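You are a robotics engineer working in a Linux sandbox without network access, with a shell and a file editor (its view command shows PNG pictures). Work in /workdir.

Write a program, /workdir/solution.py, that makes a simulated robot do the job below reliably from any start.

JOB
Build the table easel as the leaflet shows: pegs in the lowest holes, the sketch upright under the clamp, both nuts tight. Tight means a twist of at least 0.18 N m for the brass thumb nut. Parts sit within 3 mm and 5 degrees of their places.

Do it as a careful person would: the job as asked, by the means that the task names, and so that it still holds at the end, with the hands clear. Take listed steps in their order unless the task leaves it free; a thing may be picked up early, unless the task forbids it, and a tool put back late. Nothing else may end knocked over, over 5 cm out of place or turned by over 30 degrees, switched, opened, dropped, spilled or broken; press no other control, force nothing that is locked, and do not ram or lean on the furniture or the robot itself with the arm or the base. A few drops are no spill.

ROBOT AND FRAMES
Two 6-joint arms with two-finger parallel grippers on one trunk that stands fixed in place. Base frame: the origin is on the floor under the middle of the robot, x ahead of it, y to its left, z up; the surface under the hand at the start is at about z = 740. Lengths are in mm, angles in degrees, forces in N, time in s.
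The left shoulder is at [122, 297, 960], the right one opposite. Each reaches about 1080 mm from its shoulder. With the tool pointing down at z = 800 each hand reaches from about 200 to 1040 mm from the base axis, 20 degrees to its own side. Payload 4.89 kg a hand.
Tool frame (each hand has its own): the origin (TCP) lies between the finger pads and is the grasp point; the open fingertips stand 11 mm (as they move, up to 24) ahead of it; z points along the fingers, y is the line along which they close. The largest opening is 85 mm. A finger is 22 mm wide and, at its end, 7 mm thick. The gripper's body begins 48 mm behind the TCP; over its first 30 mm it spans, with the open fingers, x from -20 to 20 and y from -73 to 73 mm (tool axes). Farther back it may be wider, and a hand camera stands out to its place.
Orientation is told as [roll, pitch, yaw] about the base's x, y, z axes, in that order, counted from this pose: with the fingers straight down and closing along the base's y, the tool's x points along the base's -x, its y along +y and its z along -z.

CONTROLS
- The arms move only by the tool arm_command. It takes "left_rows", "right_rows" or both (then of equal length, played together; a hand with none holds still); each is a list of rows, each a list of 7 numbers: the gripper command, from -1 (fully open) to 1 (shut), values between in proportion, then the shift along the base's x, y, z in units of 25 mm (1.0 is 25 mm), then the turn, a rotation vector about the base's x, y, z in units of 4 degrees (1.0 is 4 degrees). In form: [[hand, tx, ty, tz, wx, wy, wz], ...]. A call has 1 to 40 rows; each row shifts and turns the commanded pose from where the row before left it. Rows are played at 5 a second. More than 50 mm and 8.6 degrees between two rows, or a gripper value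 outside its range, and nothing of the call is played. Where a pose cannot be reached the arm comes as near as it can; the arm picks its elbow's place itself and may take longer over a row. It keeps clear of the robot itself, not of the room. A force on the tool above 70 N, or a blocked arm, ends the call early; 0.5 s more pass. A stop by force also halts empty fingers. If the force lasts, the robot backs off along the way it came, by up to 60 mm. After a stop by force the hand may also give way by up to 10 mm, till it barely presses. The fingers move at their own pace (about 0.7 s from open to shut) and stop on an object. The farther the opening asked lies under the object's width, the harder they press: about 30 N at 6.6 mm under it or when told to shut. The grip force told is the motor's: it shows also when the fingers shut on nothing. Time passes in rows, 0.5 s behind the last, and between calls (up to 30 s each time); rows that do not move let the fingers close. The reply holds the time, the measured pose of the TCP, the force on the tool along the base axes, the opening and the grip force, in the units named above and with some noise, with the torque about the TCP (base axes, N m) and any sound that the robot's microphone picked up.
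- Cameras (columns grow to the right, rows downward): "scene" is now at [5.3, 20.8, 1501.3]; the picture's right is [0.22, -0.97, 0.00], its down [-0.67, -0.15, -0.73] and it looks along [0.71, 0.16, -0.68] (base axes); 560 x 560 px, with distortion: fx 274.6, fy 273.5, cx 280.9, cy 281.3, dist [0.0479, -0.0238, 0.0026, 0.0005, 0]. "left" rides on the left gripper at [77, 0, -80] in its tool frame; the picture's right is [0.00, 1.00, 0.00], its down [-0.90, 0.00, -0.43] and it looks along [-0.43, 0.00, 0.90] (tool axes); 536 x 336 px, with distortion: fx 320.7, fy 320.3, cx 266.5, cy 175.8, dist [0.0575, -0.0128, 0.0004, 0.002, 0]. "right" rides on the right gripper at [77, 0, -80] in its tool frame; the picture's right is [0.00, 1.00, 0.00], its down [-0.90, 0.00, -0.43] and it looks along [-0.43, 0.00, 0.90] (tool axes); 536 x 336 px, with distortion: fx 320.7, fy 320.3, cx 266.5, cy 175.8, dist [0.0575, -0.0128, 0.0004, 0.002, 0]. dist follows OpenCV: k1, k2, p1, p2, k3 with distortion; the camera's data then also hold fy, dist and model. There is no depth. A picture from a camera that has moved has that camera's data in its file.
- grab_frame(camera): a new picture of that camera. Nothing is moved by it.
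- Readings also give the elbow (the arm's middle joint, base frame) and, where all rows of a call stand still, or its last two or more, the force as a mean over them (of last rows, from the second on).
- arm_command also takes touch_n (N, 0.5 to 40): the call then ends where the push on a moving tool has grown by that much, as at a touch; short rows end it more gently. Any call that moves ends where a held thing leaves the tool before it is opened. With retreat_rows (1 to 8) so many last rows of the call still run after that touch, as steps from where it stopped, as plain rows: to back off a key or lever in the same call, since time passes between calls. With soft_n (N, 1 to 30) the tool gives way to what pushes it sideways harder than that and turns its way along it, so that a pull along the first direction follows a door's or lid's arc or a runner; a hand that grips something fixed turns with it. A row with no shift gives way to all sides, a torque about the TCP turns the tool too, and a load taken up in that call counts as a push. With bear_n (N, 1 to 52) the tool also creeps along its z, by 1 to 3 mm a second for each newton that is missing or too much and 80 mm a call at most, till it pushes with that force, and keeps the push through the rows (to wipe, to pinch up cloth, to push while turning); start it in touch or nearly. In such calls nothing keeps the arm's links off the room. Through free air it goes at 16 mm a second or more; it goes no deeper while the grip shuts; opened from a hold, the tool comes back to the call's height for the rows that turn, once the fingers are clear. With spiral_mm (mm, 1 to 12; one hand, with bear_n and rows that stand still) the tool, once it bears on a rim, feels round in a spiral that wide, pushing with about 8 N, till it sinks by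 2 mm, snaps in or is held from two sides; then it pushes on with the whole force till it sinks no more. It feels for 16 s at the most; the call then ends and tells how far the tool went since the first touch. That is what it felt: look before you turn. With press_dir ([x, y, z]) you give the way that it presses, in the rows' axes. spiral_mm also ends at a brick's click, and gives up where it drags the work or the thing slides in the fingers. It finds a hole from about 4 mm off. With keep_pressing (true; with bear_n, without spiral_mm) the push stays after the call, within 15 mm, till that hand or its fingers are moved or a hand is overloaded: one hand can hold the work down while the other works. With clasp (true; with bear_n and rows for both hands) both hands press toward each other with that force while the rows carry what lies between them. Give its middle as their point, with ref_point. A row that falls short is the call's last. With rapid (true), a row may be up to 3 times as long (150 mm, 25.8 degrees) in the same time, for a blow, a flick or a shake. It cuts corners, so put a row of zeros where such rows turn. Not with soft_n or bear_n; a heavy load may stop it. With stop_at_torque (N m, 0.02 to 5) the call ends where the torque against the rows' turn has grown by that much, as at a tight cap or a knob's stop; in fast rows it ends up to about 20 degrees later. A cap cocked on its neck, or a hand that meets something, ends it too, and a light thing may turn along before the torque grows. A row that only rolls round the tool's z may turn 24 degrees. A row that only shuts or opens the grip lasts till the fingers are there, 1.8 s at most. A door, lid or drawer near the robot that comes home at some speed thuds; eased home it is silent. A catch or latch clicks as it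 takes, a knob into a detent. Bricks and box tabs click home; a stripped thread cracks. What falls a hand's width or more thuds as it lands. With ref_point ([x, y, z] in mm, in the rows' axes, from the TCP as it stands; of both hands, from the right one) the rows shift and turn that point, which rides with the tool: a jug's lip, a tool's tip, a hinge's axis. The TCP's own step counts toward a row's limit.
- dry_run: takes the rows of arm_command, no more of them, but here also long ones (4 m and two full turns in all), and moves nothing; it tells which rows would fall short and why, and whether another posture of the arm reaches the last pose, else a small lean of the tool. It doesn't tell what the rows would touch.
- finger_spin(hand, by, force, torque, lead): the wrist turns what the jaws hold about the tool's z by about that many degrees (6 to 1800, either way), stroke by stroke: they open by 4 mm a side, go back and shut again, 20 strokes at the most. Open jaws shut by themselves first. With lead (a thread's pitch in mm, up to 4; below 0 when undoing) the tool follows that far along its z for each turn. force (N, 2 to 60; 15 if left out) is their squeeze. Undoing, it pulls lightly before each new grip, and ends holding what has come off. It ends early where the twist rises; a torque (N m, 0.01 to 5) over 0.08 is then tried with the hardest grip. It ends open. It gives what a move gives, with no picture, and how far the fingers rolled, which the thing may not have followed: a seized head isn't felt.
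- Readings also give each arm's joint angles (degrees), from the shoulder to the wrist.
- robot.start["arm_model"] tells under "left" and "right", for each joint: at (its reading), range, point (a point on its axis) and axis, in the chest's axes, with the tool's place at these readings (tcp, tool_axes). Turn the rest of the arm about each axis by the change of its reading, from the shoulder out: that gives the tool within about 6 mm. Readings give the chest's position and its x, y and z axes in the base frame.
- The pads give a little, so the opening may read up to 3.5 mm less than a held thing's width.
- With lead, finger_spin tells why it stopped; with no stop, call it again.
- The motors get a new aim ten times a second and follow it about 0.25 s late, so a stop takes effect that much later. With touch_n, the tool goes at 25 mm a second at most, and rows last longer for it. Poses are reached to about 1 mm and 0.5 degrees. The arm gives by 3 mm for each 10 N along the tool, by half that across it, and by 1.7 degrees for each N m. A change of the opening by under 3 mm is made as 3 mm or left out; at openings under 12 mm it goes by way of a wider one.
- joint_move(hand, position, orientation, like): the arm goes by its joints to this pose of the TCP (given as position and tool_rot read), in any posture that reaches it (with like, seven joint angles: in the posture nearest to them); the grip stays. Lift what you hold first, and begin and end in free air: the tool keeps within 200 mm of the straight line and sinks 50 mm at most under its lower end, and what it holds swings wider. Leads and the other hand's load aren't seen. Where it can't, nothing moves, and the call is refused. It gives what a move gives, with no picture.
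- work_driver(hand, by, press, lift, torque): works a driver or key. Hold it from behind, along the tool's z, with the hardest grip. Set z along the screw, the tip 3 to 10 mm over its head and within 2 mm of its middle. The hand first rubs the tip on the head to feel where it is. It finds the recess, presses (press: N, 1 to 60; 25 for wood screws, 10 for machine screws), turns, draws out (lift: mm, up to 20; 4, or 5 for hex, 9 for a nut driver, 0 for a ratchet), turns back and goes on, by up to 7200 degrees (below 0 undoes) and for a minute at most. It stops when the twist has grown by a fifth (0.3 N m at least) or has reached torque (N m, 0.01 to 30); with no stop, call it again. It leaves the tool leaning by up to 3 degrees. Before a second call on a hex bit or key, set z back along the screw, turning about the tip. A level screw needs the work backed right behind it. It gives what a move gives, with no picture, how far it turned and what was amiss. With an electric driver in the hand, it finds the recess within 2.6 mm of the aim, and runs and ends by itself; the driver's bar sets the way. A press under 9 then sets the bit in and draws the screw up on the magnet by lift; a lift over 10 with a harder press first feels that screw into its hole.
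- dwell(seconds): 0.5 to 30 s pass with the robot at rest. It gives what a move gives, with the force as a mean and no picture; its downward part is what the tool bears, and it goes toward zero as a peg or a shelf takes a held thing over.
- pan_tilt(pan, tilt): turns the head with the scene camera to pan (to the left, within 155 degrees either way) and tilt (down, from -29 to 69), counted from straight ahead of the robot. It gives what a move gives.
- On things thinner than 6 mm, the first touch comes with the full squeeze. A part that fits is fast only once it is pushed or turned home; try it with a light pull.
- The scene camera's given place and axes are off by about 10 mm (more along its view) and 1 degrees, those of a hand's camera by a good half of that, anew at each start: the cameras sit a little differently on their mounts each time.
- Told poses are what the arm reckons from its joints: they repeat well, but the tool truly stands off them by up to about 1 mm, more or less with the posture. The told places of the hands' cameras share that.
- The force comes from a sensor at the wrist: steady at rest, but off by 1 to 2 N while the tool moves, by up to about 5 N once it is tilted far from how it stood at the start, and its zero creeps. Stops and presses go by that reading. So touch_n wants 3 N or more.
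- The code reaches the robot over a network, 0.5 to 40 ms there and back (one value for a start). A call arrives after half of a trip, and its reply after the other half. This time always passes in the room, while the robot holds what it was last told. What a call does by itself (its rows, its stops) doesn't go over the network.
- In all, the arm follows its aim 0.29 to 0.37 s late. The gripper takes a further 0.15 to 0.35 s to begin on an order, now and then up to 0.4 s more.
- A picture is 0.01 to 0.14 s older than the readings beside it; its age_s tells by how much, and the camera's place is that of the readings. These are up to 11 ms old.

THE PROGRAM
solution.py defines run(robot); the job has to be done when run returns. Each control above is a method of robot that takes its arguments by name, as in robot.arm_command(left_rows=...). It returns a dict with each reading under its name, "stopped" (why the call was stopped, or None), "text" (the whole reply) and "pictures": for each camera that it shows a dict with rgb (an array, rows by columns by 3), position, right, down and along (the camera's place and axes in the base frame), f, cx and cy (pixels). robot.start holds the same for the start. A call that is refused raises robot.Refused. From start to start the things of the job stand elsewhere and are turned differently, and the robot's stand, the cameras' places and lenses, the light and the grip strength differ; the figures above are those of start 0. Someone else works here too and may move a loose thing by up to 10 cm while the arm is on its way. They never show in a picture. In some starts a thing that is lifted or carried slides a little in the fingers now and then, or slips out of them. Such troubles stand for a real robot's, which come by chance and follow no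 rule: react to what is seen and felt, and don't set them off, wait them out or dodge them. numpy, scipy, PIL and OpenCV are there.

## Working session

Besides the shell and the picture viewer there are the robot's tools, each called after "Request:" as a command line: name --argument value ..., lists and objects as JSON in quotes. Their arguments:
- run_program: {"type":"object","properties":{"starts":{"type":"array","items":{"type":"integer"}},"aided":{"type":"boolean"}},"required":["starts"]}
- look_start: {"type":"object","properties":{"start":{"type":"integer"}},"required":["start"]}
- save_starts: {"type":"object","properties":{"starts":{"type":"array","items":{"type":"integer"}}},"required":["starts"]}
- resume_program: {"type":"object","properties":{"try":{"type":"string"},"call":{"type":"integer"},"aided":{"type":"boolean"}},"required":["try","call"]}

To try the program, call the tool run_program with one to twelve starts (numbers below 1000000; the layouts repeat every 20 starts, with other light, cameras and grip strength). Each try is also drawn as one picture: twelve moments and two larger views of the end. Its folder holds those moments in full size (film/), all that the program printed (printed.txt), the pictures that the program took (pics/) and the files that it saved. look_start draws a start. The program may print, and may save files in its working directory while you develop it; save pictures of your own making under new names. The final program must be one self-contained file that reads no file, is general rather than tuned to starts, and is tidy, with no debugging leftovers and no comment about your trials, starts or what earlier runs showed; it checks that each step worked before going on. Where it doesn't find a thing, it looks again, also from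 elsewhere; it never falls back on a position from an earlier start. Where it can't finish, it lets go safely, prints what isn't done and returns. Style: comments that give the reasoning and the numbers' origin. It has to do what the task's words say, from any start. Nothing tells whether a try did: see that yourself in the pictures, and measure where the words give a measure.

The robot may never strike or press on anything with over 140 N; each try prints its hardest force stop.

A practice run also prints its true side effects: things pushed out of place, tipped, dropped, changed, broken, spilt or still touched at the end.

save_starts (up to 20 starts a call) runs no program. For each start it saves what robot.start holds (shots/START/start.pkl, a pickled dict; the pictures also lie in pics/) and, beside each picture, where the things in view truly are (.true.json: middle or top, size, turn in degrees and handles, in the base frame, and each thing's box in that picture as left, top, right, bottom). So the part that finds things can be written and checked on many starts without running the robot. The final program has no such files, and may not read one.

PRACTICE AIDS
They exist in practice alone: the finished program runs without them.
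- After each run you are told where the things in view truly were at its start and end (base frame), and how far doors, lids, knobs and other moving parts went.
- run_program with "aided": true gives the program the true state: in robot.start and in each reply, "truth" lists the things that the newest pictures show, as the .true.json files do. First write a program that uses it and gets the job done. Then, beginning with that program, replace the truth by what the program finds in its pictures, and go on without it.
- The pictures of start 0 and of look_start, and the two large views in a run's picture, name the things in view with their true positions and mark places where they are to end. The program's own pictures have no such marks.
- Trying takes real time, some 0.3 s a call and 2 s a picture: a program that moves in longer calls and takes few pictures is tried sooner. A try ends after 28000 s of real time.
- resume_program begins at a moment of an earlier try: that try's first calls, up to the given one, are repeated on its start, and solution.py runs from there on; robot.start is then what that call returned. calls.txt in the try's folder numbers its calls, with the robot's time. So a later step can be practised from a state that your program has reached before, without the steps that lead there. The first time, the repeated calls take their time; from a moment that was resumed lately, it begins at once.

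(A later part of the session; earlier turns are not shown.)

```bash
cd /workdir; cat > dev/lib0.py <<'E'
import numpy as np, cv2, pickle, json, time
from scipy.spatial.transform import Rotation as Rot
R0=np.diag([-1.,1,-1])
def RPY(r,p,y): return Rot.from_euler('xyz',[r,p,y],degrees=True).as_matrix()@R0
def rv(R): return Rot.from_matrix(R).as_rotvec(degrees=True)
def RV(v): return Rot.from_rotvec(v,degrees=True).as_matrix()
CAM=np.array([77,0,-80.]); ALONG=np.array([-.43,0,.903])
class B:
    def __init__(s,robot):
        s.r=robot; s.last=robot.start; s.g={'left':-1,'right':-1}; s.n=0
    def pose(s,h): return np.array(s.last[h+'_position'],float),RPY(*s.last[h+'_tool_rot'])
    def go(s,h,p,R=None,g=None,step=45,**kw):
        p0,Ra=s.pose(h)
        if R is None: R=Ra
        if g is not None: s.g[h]=g
        d=np.array(p,float)-p0; w=rv(R@Ra.T)
        n=max(1,int(np.ceil(max(np.linalg.norm(d)/step,np.linalg.norm(w)/8))))
        rows=[[s.g[h],*(d/n/25),*(w/n/4)]]*n
        for i in range(0,n,40):
            s.last=s.r.arm_command(**{h+'_rows':rows[i:i+40]},**kw)
        return s.last
    def shot(s,h,name):
        r=s.r.grab_frame(camera=h); c=r['pictures'][h]
        pickle.dump(c,open(name+'.pkl','wb')); cv2.imwrite(name+'.png',c['rgb'][:,:,::-1]); return c
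    def look(s,h,target,R,dist,name):
        p=np.array(target)-R@ALONG*dist-R@CAM
        r=s.go(h,p,R); print(name,p.round(),r[h+'_position'],r['stopped']); return s.shot(h,name)
E
cat dev/lib0.py > solution.py; cat >> solution.py <<'E'
def run(robot):
    b=B(robot)
    R=RPY(0,-45,0)
    b.go('right',[550,-250,1100])
    b.look('left',[865,215,900],R,380,'leaf_all')
    print(b.last['text']); print(b.last.keys(), b.last['pictures'].keys())
    for j,(x,z) in enumerate([(890,990),(860,910),(835,850)]):
        for i,y in enumerate([320,215,110][::1 if j%2==0 else -1]):
            b.look('left',[x,y,z],R,190 if j<2 else 200,f'leaf_{j}_{y}')
    b.go('left',[600,300,1050],RPY(0,0,0))
    print(robot.grab_frame(camera='left')['text'])
E
```

```text
(no output)
```

Request:
run_program --starts '[14]'

```text
start 14: the program ran to its end; ended at 17 s after 23 calls; force stops 0; side effects: none; picture: runs/003_start14/film.png
truly, at the start (base frame, mm): easel base middle [650.0, 87.0, 770.0], turned -92.0 degrees; canvas ledge middle [590.0, 346.0, 749.0], turned -88.0 degrees; sketched canvas middle [666.0, -290.0, 811.0], turned -109.0 degrees; canvas clamp middle [675.0, 341.0, 749.0], turned -100.0 degrees; top rail middle [761.0, 340.0, 746.0], turned -96.0 degrees; steel water cup middle [472.0, 29.0, 765.0], turned -60.0 degrees; easel upright middle [452.0, 242.0, 748.0], turned 11.0 degrees; ledge peg middle [813.0, -24.0, 764.0], turned -92.0 degrees; brass washer middle [500.0, -222.0, 769.0], turned -93.0 degrees; easel upright middle [526.0, 317.0, 748.0], turned -3.0 degrees; ledge peg middle [866.0, -50.0, 764.0], turned 180.0 degrees; brass washer middle [497.0, -277.0, 769.0], turned -93.0 degrees; brass thumb nut middle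 [489.0, -351.0, 767.0], turned -93.0 degrees; brass thumb nut middle [545.0, -354.0, 767.0], turned -93.0 degrees; small parts block middle [520.0, -293.0, 754.0], turned -93.0 degrees; canvas holder middle [666.0, -290.0, 755.0], turned -109.0 degrees
truly, at the end (base frame, mm): easel base middle [650.0, 87.0, 770.0], turned -92.0 degrees; canvas ledge middle [590.0, 346.0, 749.0], turned -88.0 degrees; sketched canvas middle [666.0, -290.0, 811.0], turned -109.0 degrees; canvas clamp middle [675.0, 341.0, 749.0], turned -100.0 degrees; top rail middle [761.0, 340.0, 746.0], turned -96.0 degrees; steel water cup middle [472.0, 29.0, 765.0], turned -60.0 degrees; easel upright middle [452.0, 242.0, 748.0], turned 11.0 degrees; ledge peg middle [813.0, -24.0, 764.0], turned -92.0 degrees; brass washer middle [500.0, -222.0, 769.0], turned -93.0 degrees; easel upright middle [526.0, 317.0, 748.0], turned -3.0 degrees; ledge peg middle [866.0, -50.0, 764.0], turned 180.0 degrees; brass washer middle [497.0, -277.0, 769.0], turned -93.0 degrees; brass thumb nut middle [489.0, -351.0, 767.0], turned -93.0 degrees; brass thumb nut middle [545.0, -354.0, 767.0], turned -93.0 degrees; small parts block middle [520.0, -293.0, 754.0], turned -93.0 degrees; canvas holder middle [666.0, -290.0, 755.0], turned -109.0 degrees
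leaf_all [ 618.  215. 1025.] [617.4, 215.3, 1025.5] None
time_s: 3.1
left_position: [617.4, 215.3, 1025.5]
left_tool_rot: [0.2, -45.0, 0.2]
left_contact_force: [2.6, -0.4, 0.9]
left_ft_torque: [0.1, 0.27, 0.04]
left_width: 85.1
left_gripper_force: 0.0
left_joint angles: [10.3, 6.5, 0.0, 124.1, 175.1, 97.6, 7.5]
left_elbow: [105.8, 404.1, 1382.0]
right_position: [550.1, -250.0, 1100.1]
right_tool_rot: [-0.1, 0.1, 0.0]
right_contact_force: [-0.1, -0.1, -0.2]
right_ft_torque: [0.02, 0.01, 0.0]
right_width: 85.1
right_gripper_force: 0.0
right_joint angles: [4.2, 1.6, 0.0, 94.6, 96.2, 90.1, 4.1]
right_elbow: [71.0, -412.0, 1385.1]
left joints allow a turn about the tool's z of: [180.0, -160.0]
chest position: [-0.0, -0.1, 960.1]
chest axes: [[1.0, 0.0, 0.0], [0.0, 1.0, 0.0], [0.0, 0.0, 1.0]]
head pan, tilt: [-0.8, 50.6]
dict_keys(['stopped', 'text', 'time_s', 'left_position', 'left_tool_rot', 'left_contact_force', 'left_ft_torque', 'left_width', 'left_gripper_force', 'left_joint angles', 'left_elbow', 'right_position', 'right_tool_rot', 'right_contact_force', 'right_ft_torque', 'right_width', 'right_gripper_force', 'right_joint angles', 'right_elbow', "left joints allow a turn about the tool's z of", 'chest position', 'chest axes', 'head pan, tilt', 'pictures']) dict_keys([])
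leaf_0_320 [ 822.  320. 1051.] [823.2, 319.9, 1051.5] None
leaf_0_215 [ 822.  215. 1051.] [821.6, 214.5, 1050.8] None
leaf_0_110 [ 822.  110. 1051.] [821.7, 110.1, 1051.7] None
leaf_1_110 [792. 110. 971.] [791.9, 110.2, 971.3] None
leaf_1_215 [792. 215. 971.] [791.4, 214.9, 971.4] None
leaf_1_320 [792. 320. 971.] [792.5, 320.5, 971.7] None
leaf_2_320 [758. 320. 915.] [757.6, 319.9, 914.5] None
leaf_2_215 [758. 215. 915.] [757.1, 214.3, 914.7] None
leaf_2_110 [758. 110. 915.] [757.9, 109.7, 914.9] None
taken
```

```bash
cd /workdir; ls runs/003_start14 runs/003_start14/*/ | head -70; cd runs/003_start14; D=$(dirname $(find . -name leaf_all.png)); cd $D; python3 -c "
import cv2,numpy as np
f=lambda n: cv2.imread(n)[::-1,::-1]
cv2.imwrite('/workdir/m0.png',cv2.resize(f('leaf_all.png'),None,fx=2.5,fy=2.5,interpolation=cv2.INTER_CUBIC))
cv2.imwrite('/workdir/m1.png',np.vstack([np.hstack([f(f'leaf_{j}_{y}.png') for y in (320,215,110)]) for j in range(3)]))
"
```

```text
runs/003_start14:
calls.txt
film
film.png
leaf_0_110.pkl
leaf_0_110.png
leaf_0_215.pkl
leaf_0_215.png
leaf_0_320.pkl
leaf_0_320.png
leaf_1_110.pkl
leaf_1_110.png
leaf_1_215.pkl
leaf_1_215.png
leaf_1_320.pkl
leaf_1_320.png
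leaf_2_110.pkl
leaf_2_110.png
leaf_2_215.pkl
leaf_2_215.png
leaf_2_320.pkl
leaf_2_320.png
leaf_all.pkl
leaf_all.png
pics
printed.txt
solution.py

runs/003_start14/film/:
00_0s.png
01_0s.png
02_5s.png
03_5s.png
04_5s.png
05_11s.png
06_11s.png
07_17s.png
08_17s.png
09_17s.png
10_17s.png
11_17s.png

runs/003_start14/pics/:
000_left.json
000_left.png
000_right.json
000_right.png
000_scene.json
000_scene.png
003_left.json
003_left.png
006_left.json
006_left.png
008_left.json
008_left.png
010_left.json
010_left.png
012_left.json
012_left.png
014_left.json
014_left.png
017_left.json
017_left.png
019_left.json
019_left.png
021_left.json
021_left.png
023_left.json
023_left.png
026_left.json
```

View /workdir/m0.png

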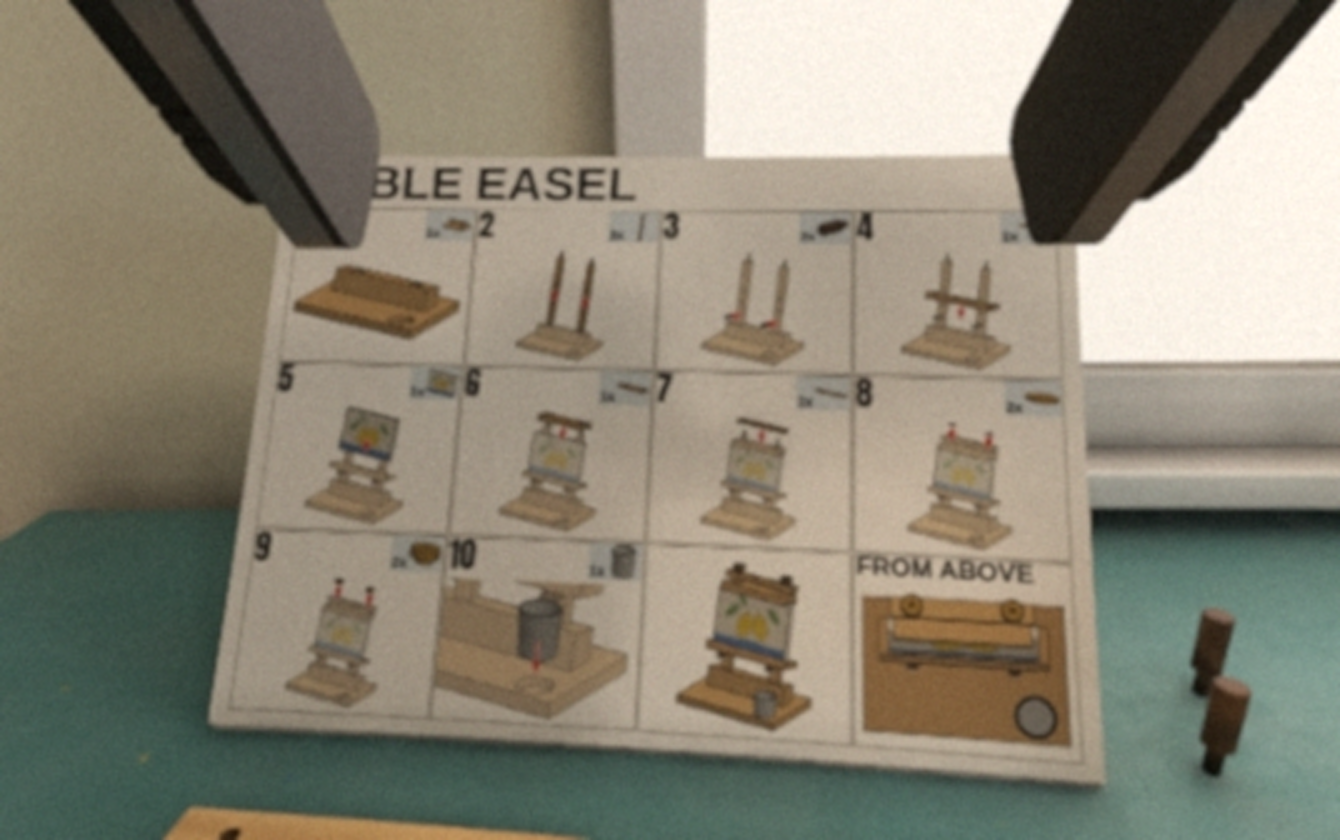

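View /workdir/m1.png

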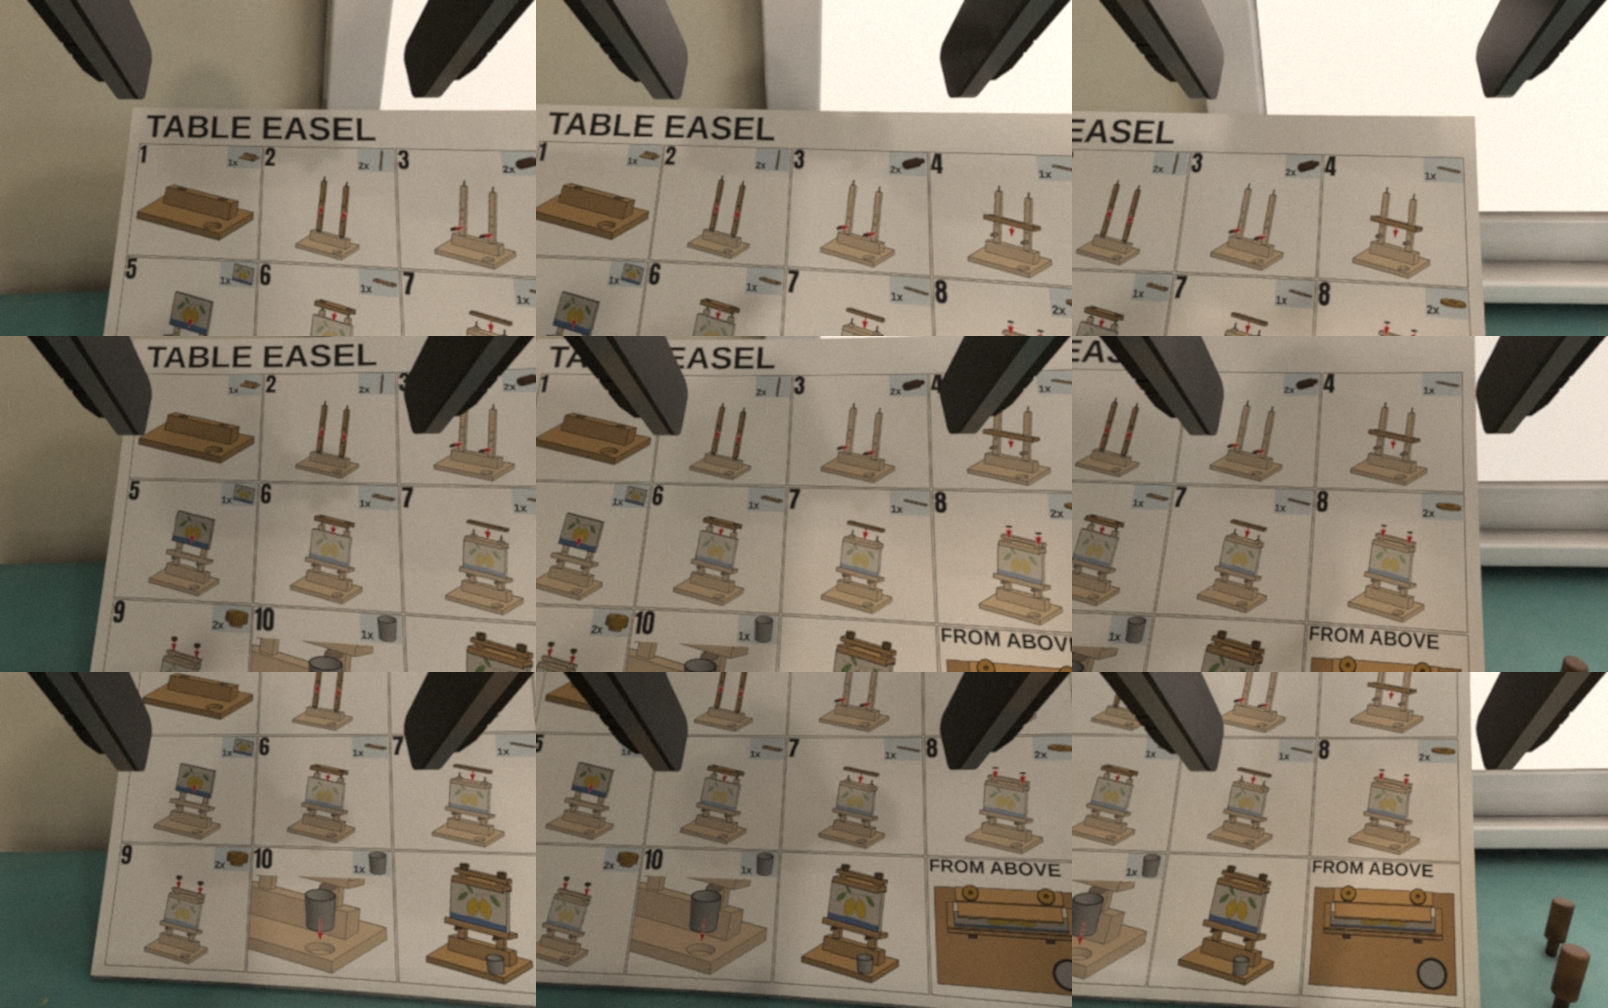

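```bash
cd /workdir; python3 -c "
import sys; sys.path.insert(0,'dev')
from geo import *
from scipy.optimize import least_squares
def tri(obs):
    A=np.zeros((3,3));b=np.zeros(3)
    for c,uv in obs:
        r=ray(c,[uv])[0]; r/=np.linalg.norm(r); M=np.eye(3)-np.outer(r,r); A+=M; b+=M@c['position']
    return np.linalg.solve(A,b)
L=lambda n: pickle.load(open('runs/003_start14/'+n+'.pkl','rb'))
F=lambda x,y:(535-x%536,335-y%336)
print(tri([(L('leaf_0_320'),F(265,150)),(L('leaf_0_215'),F(665,150)),(L('leaf_1_320'),F(265,378))]))
print(tri([(L('leaf_2_215'),F(930,858)),(L('leaf_2_110'),F(1313,862)),(L('leaf_1_110'),F(1309,627))]))
print(tri([(L('leaf_2_320'),F(252,852)),(L('leaf_2_215'),F(636,853)),(L('leaf_1_320'),F(254,609))]))
"
python3 -c "
import cv2,numpy as np
for i in range(20):
    s=''
    for c in ('left','right'):
        im=cv2.imread(f'shots/{i}/pics/000_{c}.png',0).astype(float)
        g=cv2.GaussianBlur(im,(0,0),.7); G=np.hypot(cv2.Sobel(g,6,1,0),cv2.Sobel(g,6,0,1))
        g2=cv2.GaussianBlur(im,(0,0),2.5); G2=np.hypot(cv2.Sobel(g2,6,1,0),cv2.Sobel(g2,6,0,1))
        m=G2>np.percentile(G2,98)
        s+=' %s sharp %.2f noise %.2f mean %.0f'%(c,np.percentile(G[m],90)/np.percentile(G2[m],90),np.median(abs(im-cv2.GaussianBlur(im,(0,0),2)))*1.5,im.mean())
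    print(i,s)
"
```

```text
[952.38373322 322.62961882 974.9347879 ]
[847.01024623 128.50946223 824.80721536]
[859.56342402 331.6843456  825.83672277]
0  left sharp 2.41 noise 1.34 mean 89 right sharp 2.19 noise 1.95 mean 119
1  left sharp 1.80 noise 1.38 mean 104 right sharp 2.20 noise 1.64 mean 101
2  left sharp 2.45 noise 1.72 mean 115 right sharp 2.33 noise 2.86 mean 104
3  left sharp 2.68 noise 1.79 mean 103 right sharp 2.38 noise 2.06 mean 106
4  left sharp 2.48 noise 1.99 mean 102 right sharp 2.48 noise 1.51 mean 97
5  left sharp 2.57 noise 1.27 mean 101 right sharp 2.17 noise 2.58 mean 106
6  left sharp 2.40 noise 1.49 mean 131 right sharp 2.30 noise 1.90 mean 99
7  left sharp 2.52 noise 1.57 mean 116 right sharp 2.23 noise 1.61 mean 103
8  left sharp 2.22 noise 2.73 mean 105 right sharp 2.19 noise 1.23 mean 95
9  left sharp 2.27 noise 1.57 mean 123 right sharp 2.18 noise 1.98 mean 126
10  left sharp 2.25 noise 1.20 mean 97 right sharp 2.47 noise 1.12 mean 106
11  left sharp 2.42 noise 1.34 mean 107 right sharp 2.23 noise 2.62 mean 125
12  left sharp 2.37 noise 1.57 mean 105 right sharp 2.08 noise 1.75 mean 127
13  left sharp 2.36 noise 1.71 mean 100 right sharp 2.21 noise 1.58 mean 95
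14  left sharp 1.99 noise 2.47 mean 112 right sharp 2.17 noise 2.06 mean 109
15  left sharp 2.57 noise 1.79 mean 97 right sharp 2.20 noise 1.43 mean 97
16  left sharp 2.26 noise 1.42 mean 85 right sharp 2.11 noise 1.18 mean 94
17  left sharp 2.49 noise 2.46 mean 96 right sharp 2.54 noise 2.66 mean 92
18  left sharp 2.29 noise 2.24 mean 90 right sharp 2.09 noise 1.10 mean 95
19  left sharp 2.39 noise 2.81 mean 109 right sharp 2.23 noise 2.88 mean 117
```

```bash
cd /workdir; cat dev/lib0.py > solution.py; cat >> solution.py <<'E'
def run(robot):
    b=B(robot)
    A=np.array([859.6,331.7,825.8]); ex=np.array([-12.5,-203,-1])/2; ey=np.array([92.8,-9,149])/2
    R=RPY(0,-32.5,-3.5)
    b.go('right',[550,-300,1100])
    b.look('left',[865,215,900],R,380,'leaf_all')
    for k in (2,3,4,8,7,6,5,9,10,11,12):
        i,j=(k-1)%4,(k-1)//4
        b.look('left',A+ex*(i-.5)+ey*(1.5-j)+ey*.1,R,138,f'pan_{k}')
    b.go('left',[600,300,1050],RPY(0,0,0))
    top=lambda y: RPY(0,25.5,y)
    b.look('left',[650,87,780],top(0),260,'base_top')
    b.look('left',[675,147,800],top(0),170,'base_s1')
    b.look('left',[675,27,800],top(0),170,'base_s2')
    b.look('left',[650,87,780],RPY(0,-25,0),260,'base_front')
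    b.go('left',[600,200,1000],RPY(0,0,0))
    b.look('left',[650,87,780],RPY(0,-35,-90),280,'base_side')
    b.go('left',[600,300,1000],RPY(0,0,0))
    b.look('left',[590,346,755],top(0),190,'ledge_top')
    b.look('left',[675,341,755],top(0),190,'clamp_top')
    b.look('left',[761,341,755],top(0),190,'rail_top')
    b.go('left',[600,300,950],RPY(0,0,0))
    b.look('left',[526,317,755],top(0),200,'up_top')
    b.look('left',[526,400,755],top(0),170,'up_top_a')
    b.look('left',[526,230,755],top(0),170,'up_top_b')
    b.look('left',[560,330,755],RPY(0,-20,0),220,'up_obl')
    b.go('left',[600,300,950],RPY(0,0,0))
    b.look('left',[620,400,755],RPY(0,-35,-90),200,'ledge_side')
    b.go('left',[500,500,1100],RPY(0,0,0))
    b.look('right',[520,-293,765],top(0),190,'blk_top')
    b.look('right',[520,-330,765],RPY(0,-20,0),200,'blk_obl')
    b.look('right',[500,-250,765],RPY(0,-25,0),160,'blk_obl2')
    b.go('right',[500,-250,1000],RPY(0,0,0))
    b.look('right',[666,-290,811],RPY(0,-25,-19),260,'can_front')
    b.go('right',[600,-250,1050],RPY(0,0,0))
    b.look('right',[666,-290,850],top(0),220,'can_top')
    b.look('right',[813,-24,764],RPY(0,-30,0),170,'peg')
    b.go('right',[600,-50,1000],RPY(0,0,0))
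    b.look('right',[472,29,764],RPY(0,0,0),190,'cup')
    b.go('right',[600,-250,1050],RPY(0,0,0))
    b.look('right',[666,-290,800],RPY(0,-25,71),280,'can_side')
    b.go('right',[600,-300,1050],RPY(0,0,0))
E
```

```text
(no output)
```

Request:
run_program --starts '[34]'

```text
start 34: the program ran to its end; ended at 83 s after 78 calls; force stops 0; side effects: none; picture: runs/004_start34/film.png
truly, at the start (base frame, mm): easel base middle [650.0, 87.0, 770.0], turned -92.0 degrees; canvas ledge middle [590.0, 346.0, 749.0], turned -88.0 degrees; sketched canvas middle [666.0, -290.0, 811.0], turned -109.0 degrees; canvas clamp middle [675.0, 341.0, 749.0], turned -100.0 degrees; top rail middle [761.0, 340.0, 746.0], turned -96.0 degrees; steel water cup middle [472.0, 29.0, 765.0], turned -60.0 degrees; easel upright middle [452.0, 242.0, 748.0], turned 11.0 degrees; ledge peg middle [813.0, -24.0, 764.0], turned -92.0 degrees; brass washer middle [500.0, -222.0, 769.0], turned -93.0 degrees; easel upright middle [526.0, 317.0, 748.0], turned -3.0 degrees; ledge peg middle [866.0, -50.0, 764.0], turned 180.0 degrees; brass washer middle [497.0, -277.0, 769.0], turned -93.0 degrees; brass thumb nut middle [489.0, -351.0, 767.0], turned -93.0 degrees; brass thumb nut middle [545.0, -354.0, 767.0], turned -93.0 degrees; small parts block middle [520.0, -293.0, 754.0], turned -93.0 degrees; canvas holder middle [666.0, -290.0, 755.0], turned -109.0 degrees
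truly, at the end (base frame, mm): easel base middle [650.0, 87.0, 770.0], turned -92.0 degrees; canvas ledge middle [590.0, 346.0, 749.0], turned -88.0 degrees; sketched canvas middle [666.0, -290.0, 811.0], turned -109.0 degrees; canvas clamp middle [675.0, 341.0, 749.0], turned -100.0 degrees; top rail middle [761.0, 340.0, 746.0], turned -96.0 degrees; steel water cup middle [472.0, 29.0, 765.0], turned -60.0 degrees; easel upright middle [452.0, 242.0, 748.0], turned 11.0 degrees; ledge peg middle [813.0, -24.0, 764.0], turned -92.0 degrees; brass washer middle [500.0, -222.0, 769.0], turned -93.0 degrees; easel upright middle [526.0, 317.0, 748.0], turned -3.0 degrees; ledge peg middle [866.0, -50.0, 764.0], turned 180.0 degrees; brass washer middle [497.0, -277.0, 769.0], turned -93.0 degrees; brass thumb nut middle [489.0, -351.0, 767.0], turned -93.0 degrees; brass thumb nut middle [545.0, -354.0, 767.0], turned -93.0 degrees; canvas holder middle [666.0, -290.0, 755.0], turned -109.0 degrees; small parts block middle [520.0, -293.0, 754.0], turned -93.0 degrees
leaf_all [ 651.  228. 1076.] [650.7, 229.1, 1075.6] None
pan_2 [922. 274. 992.] [921.3, 273.8, 991.4] None
pan_3 [915. 173. 991.] [915.5, 172.1, 991.3] None
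pan_4 [909.  71. 991.] [909.3, 71.1, 990.5] None
pan_8 [863.  76. 916.] [862.6, 76.6, 917.0] None
pan_7 [869. 177. 917.] [869.4, 177.7, 917.6] None
pan_6 [875. 279. 917.] [875.1, 278.0, 917.3] None
pan_5 [882. 380. 918.] [881.7, 380.3, 917.9] None
pan_9 [835. 385. 843.] [835.0, 385.2, 843.3] None
pan_10 [829. 283. 843.] [828.8, 283.5, 843.2] None
pan_11 [823. 182. 842.] [822.6, 181.7, 841.5] None
pan_12 [816.  80. 842.] [815.9, 80.2, 841.8] None
base_top [685.  87. 935.] [685.1, 85.9, 933.7] None
base_s1 [710. 147. 865.] [709.9, 148.2, 865.7] None
base_s2 [710.  27. 865.] [711.3, 27.7, 864.5] None
base_front [553.  87. 906.] [552.2, 87.2, 905.9] None
base_side [650. 222. 897.] [650.4, 221.4, 897.1] None
ledge_top [625. 346. 840.] [624.5, 345.9, 840.9] None
clamp_top [710. 341. 840.] [709.9, 341.4, 840.0] None
rail_top [796. 341. 840.] [796.5, 340.9, 839.3] None
up_top [561. 317. 850.] [561.1, 316.3, 850.3] None
up_top_a [561. 400. 820.] [561.0, 399.9, 819.3] None
up_top_b [561. 230. 820.] [561.4, 231.6, 819.5] None
up_obl [503. 330. 860.] [503.6, 328.7, 860.0] None
ledge_side [620. 465. 832.] [620.5, 465.5, 831.4] None
blk_top [ 555. -293.  850.] [555.1, -292.5, 849.5] None
blk_obl [ 477. -330.  856.] [476.7, -330.9, 857.1] None
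blk_obl2 [ 480. -250.  827.] [480.2, -249.5, 826.2] None
can_front [ 574. -258.  937.] [575.0, -258.5, 937.5] None
can_top [ 701. -290.  965.] [702.0, -289.7, 963.5] None
peg [780. -24. 830.] [779.1, -23.8, 830.4] None
cup [467.  29. 856.] [466.6, 28.7, 855.5] None
can_side [ 629. -396.  938.] [630.3, -396.6, 938.6] None
```

```bash
cd /workdir; cat > dev/mont.py <<'E'
import sys,cv2,numpy as np
def mont(files,out,cols=3,scale=1.0,flip=True,crop=None,gain=1.0):
    ims=[]
    for f in files:
        im=cv2.imread(f) if isinstance(f,str) else f
        if flip: im=im[::-1,::-1]
        if crop: im=im[crop[1]:crop[3],crop[0]:crop[2]]
        im=cv2.resize(np.ascontiguousarray(im),None,fx=scale,fy=scale,interpolation=cv2.INTER_CUBIC if scale>=1 else cv2.INTER_AREA)
        im=np.clip(im*gain,0,255).astype(np.uint8)
        if isinstance(f,str): cv2.putText(im,f.split('/')[-1][:-4],(4,14),0,.5,(0,255,255),1)
        ims.append(im)
    H=max(i.shape[0] for i in ims);W=max(i.shape[1] for i in ims)
    ims=[cv2.copyMakeBorder(i,0,H-i.shape[0],0,W-i.shape[1],0) for i in ims]
    while len(ims)%cols: ims.append(np.zeros_like(ims[0]))
    cv2.imwrite(out,np.vstack([np.hstack(ims[i:i+cols]) for i in range(0,len(ims),cols)]))
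E
cd dev; python3 -c "
from mont import *
d='../runs/004_start34/'
mont([d+f'pan_{k}.png' for k in (2,3,4,5,6,7,8,9,10,11,12)],'../m0.png',4,1.5,crop=(130,50,410,320),gain=1.4)
mont([d+f'{k}.png' for k in 'base_top base_s1 base_s2 base_front base_side ledge_top clamp_top rail_top up_top up_top_a up_top_b up_obl'.split()],'../m1.png',3,1,gain=1.2)
mont([d+f'{k}.png' for k in 'ledge_side blk_top blk_obl blk_obl2 can_front can_top peg cup can_side'.split()],'../m2.png',3,1,gain=1.3)
"
```

```text
(no output)
```

View /workdir/m0.png

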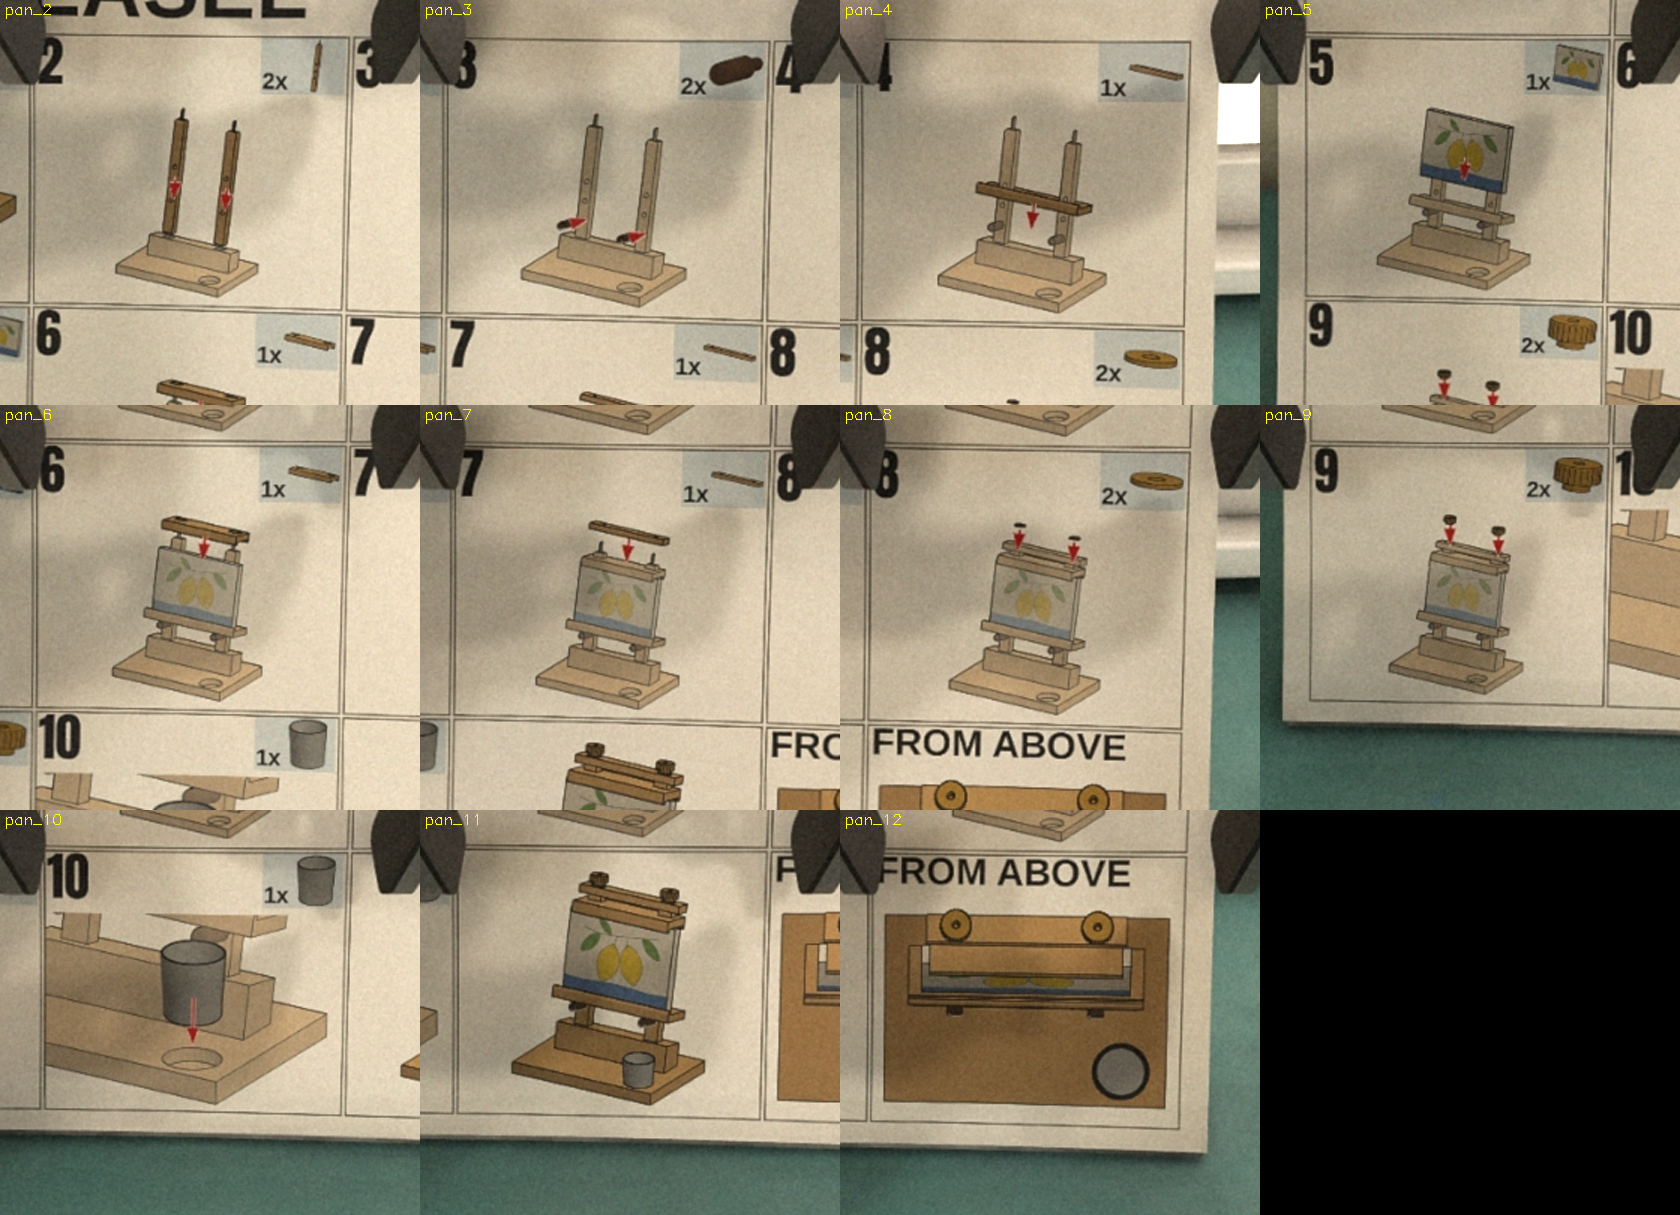

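View /workdir/m1.png

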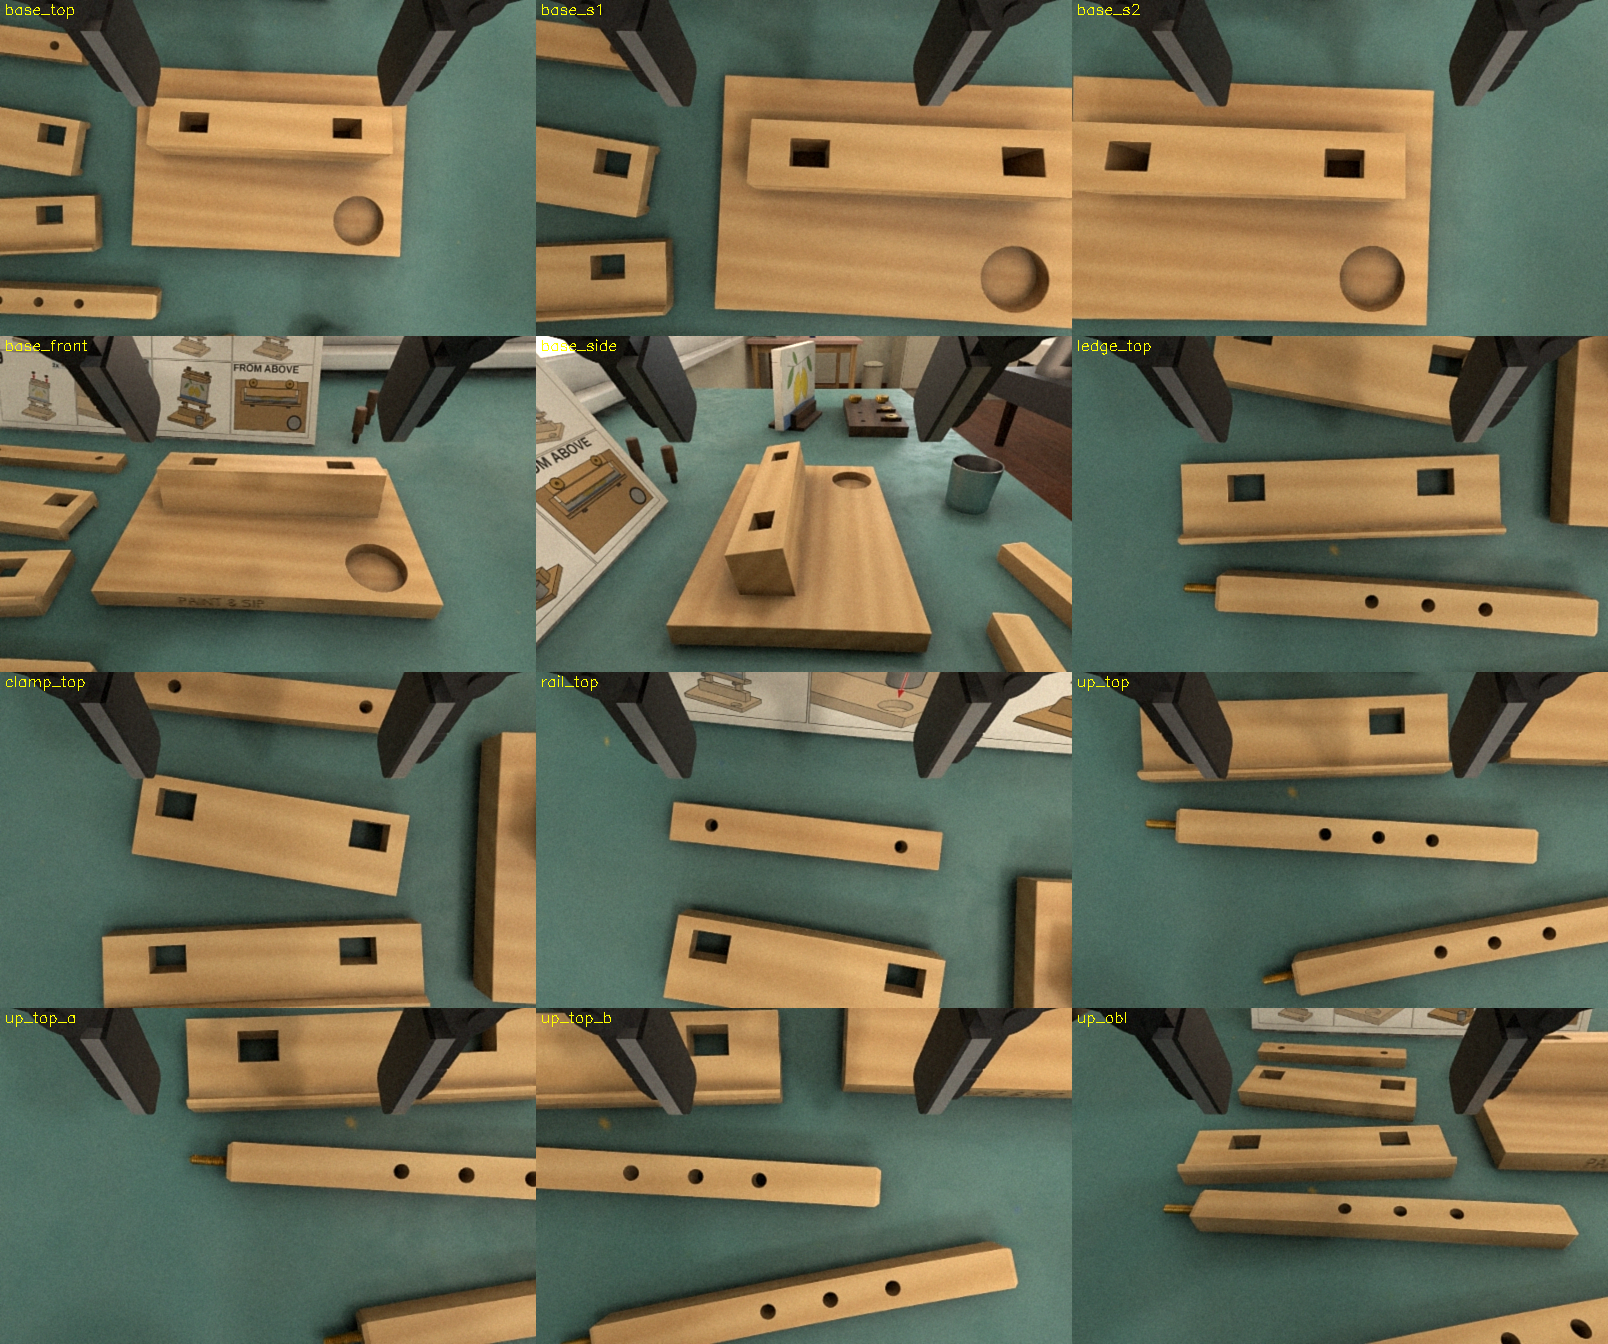

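View /workdir/m2.png

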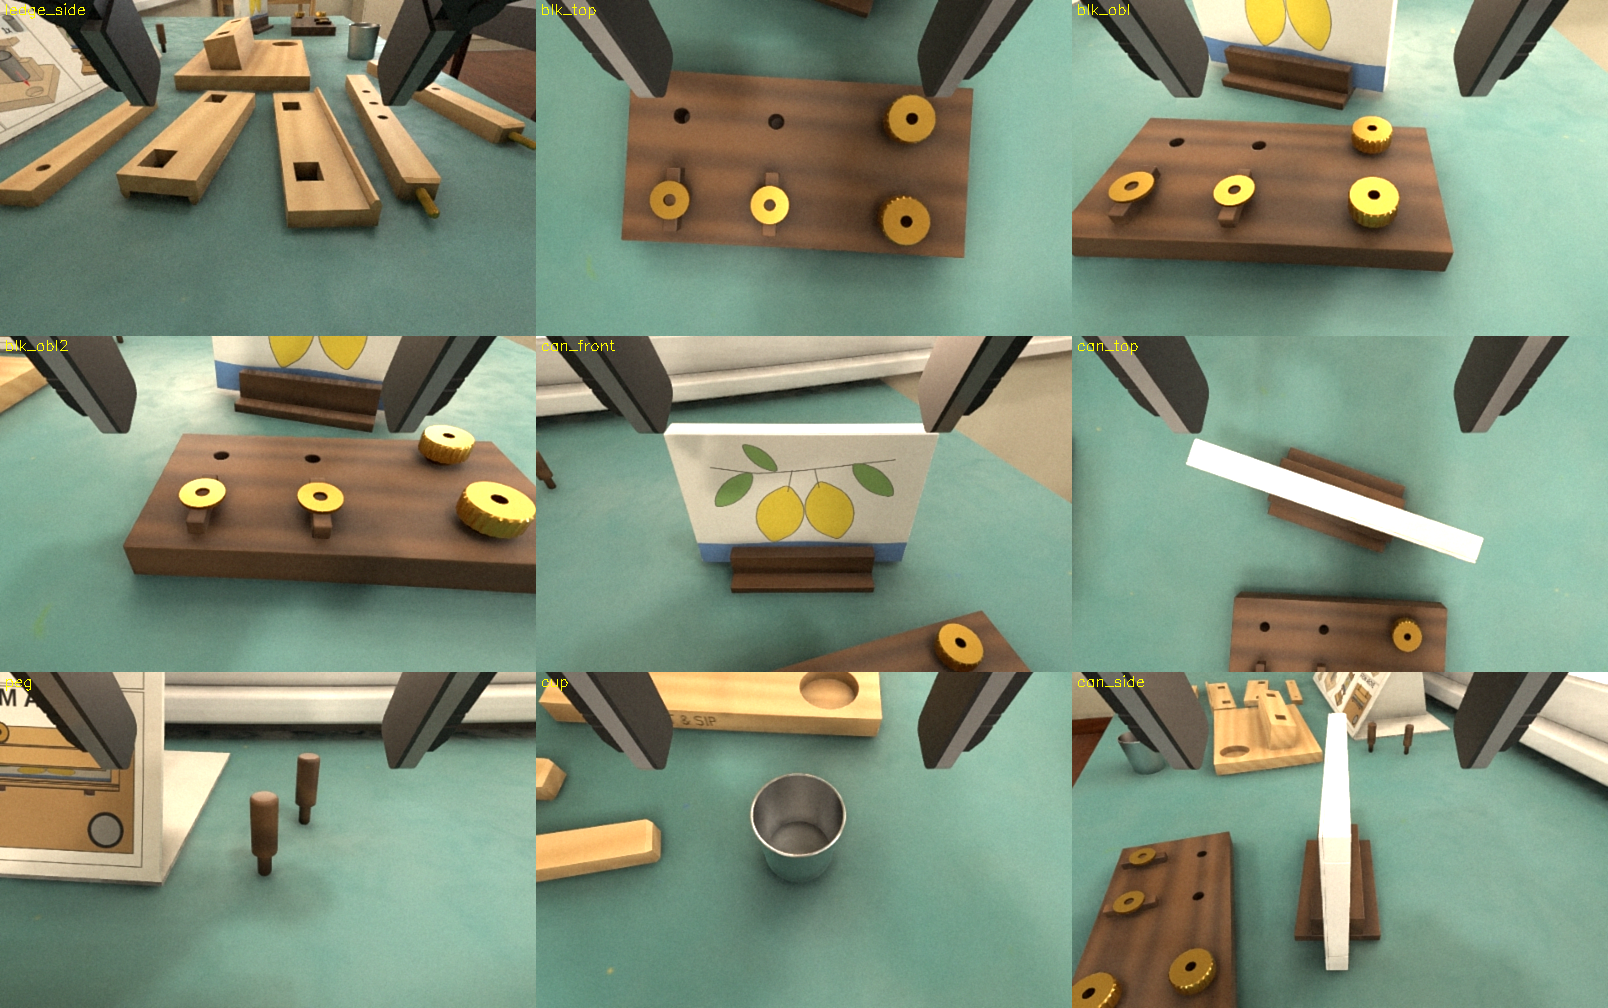

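```bash
cd /workdir
cd dev; python3 -c "
from geo import *
L=lambda n: pickle.load(open('../runs/004_start34/'+n+'.pkl','rb'))
F=lambda x,y:(535-x%536,335-y%336)
np.set_printoptions(precision=1,suppress=True)
def tri(obs):
    A=np.zeros((3,3));b=np.zeros(3)
    for n,x,y in obs:
        c=L(n); r=ray(c,[F(x,y)])[0]; r/=np.linalg.norm(r); M=np.eye(3)-np.outer(r,r); A+=M; b+=M@c['position']
    return np.linalg.solve(A,b)
print('plate FL',tri([('base_top',132,245),('base_s1',715,309),('base_front',92,590),('base_side',930,633)]))
print('plate FR',tri([('base_top',401,256),('base_s2',1427,325),('base_front',443,604),('base_side',874,466)]))
print('plate BL',tri([('base_s1',726,76),('base_side',667,625)]))
print('block FL',tri([('base_top',147,144),('base_s1',748,184),('base_front',158,467),('base_side',783,548)]))
print('block FR',tri([('base_top',392,153),('base_s2',1406,198),('base_front',388,474),('base_side',801,442)]))
print('block BL',tri([('base_s1',752,119),('base_front',171,452),('base_side',725,557)]))
print('block FL foot',tri([('base_front',163,511),('base_side',795,595)]))
print('sock L',tri([('base_top',194,122),('base_s1',810,153),('base_s2',1128,156),('base_front',203,461),('base_side',762,520)]))
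print('sock R',tri([('base_top',347,128),('base_s1',1024,162),('base_s2',1344,163),('base_front',340,465),('base_side',780,456)]))
print('recess',tri([('base_top',358,221),('base_s1',1014,279),('base_s2',1372,279),('base_front',376,567),('base_side',851,480)]))
def Z(n,pts,z): print(n,z,onz(L(n),[F(*p) for p in pts],z)[:,:2].tolist().__repr__()[:0],onz(L(n),[F(*p) for p in pts],z)[:,:2].round(1).tolist())
Z('base_s1',[(981,279),(1049,279)],758)
Z('base_s1',[(791,138),(830,140),(829,168),(790,167)],796)
Z('ledge_top',[(1181,464),(1498,455),(1228,475),(1264,474),(1265,501),(1228,502),(1417,470),(1454,468),(1178,544),(1506,534)],752)
Z('clamp_top',[(132,853),(397,895),(409,816),(160,787),(197,792),(193,822),(155,816),(352,818),(390,823)],758)
Z('rail_top',[(673,802),(669,839),(942,833),(938,870),(711,825),(901,847),(705,825),(718,825)],752)
Z('up_top',[(1179,809),(1177,842),(1535,830),(1535,863),(1325,834),(1378,837),(1432,841),(1318,834),(1332,834)],756)
Z('up_top',[(1147,824),(1176,825),(1538,846)],750)
"
```

```text
plate FL [576.9 205.2 757.2]
plate FR [566.6 -27.4 757.5]
plate BL [730.1 200.1 757.3]
block FL [662.4 177.3 797.2]
block FR [654.6  -6.8 796.6]
block BL [698.4 176.7 789.5]
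block FL foot [656.  178.1 757.5]
sock L [679.  143.1 792.6]
sock R [674.2  26.6 792.4]
recess [596.8   8.4 755.8]
base_s1 758  [[597.7, 33.5], [598.6, -9.0]]
base_s1 796  [[686.8, 155.4], [685.8, 134.3], [670.5, 134.8], [671.0, 155.9]]
ledge_top 752  [[608.6, 440.5], [614.2, 251.6], [602.1, 413.0], [602.8, 391.6], [586.6, 391.0], [585.9, 413.0], [605.3, 299.6], [606.5, 277.5], [561.0, 442.1], [567.0, 247.0]]
clamp_top 758  [[662.8, 419.9], [637.2, 267.2], [682.8, 260.0], [700.8, 403.5], [697.8, 382.4], [680.5, 384.9], [684.1, 406.6], [682.0, 292.6], [678.9, 270.8]]
rail_top 752  [[779.0, 418.1], [757.1, 420.4], [760.6, 258.8], [738.6, 261.3], [765.4, 395.9], [752.2, 282.9], [765.4, 399.4], [765.4, 391.8]]
up_top 756  [[539.6, 414.7], [519.4, 416.0], [526.6, 196.9], [506.4, 196.9], [524.2, 325.6], [522.3, 292.6], [519.8, 259.2], [524.2, 329.9], [524.2, 321.2]]
up_top 750  [[530.5, 437.3], [529.9, 419.6], [516.5, 191.5]]
```

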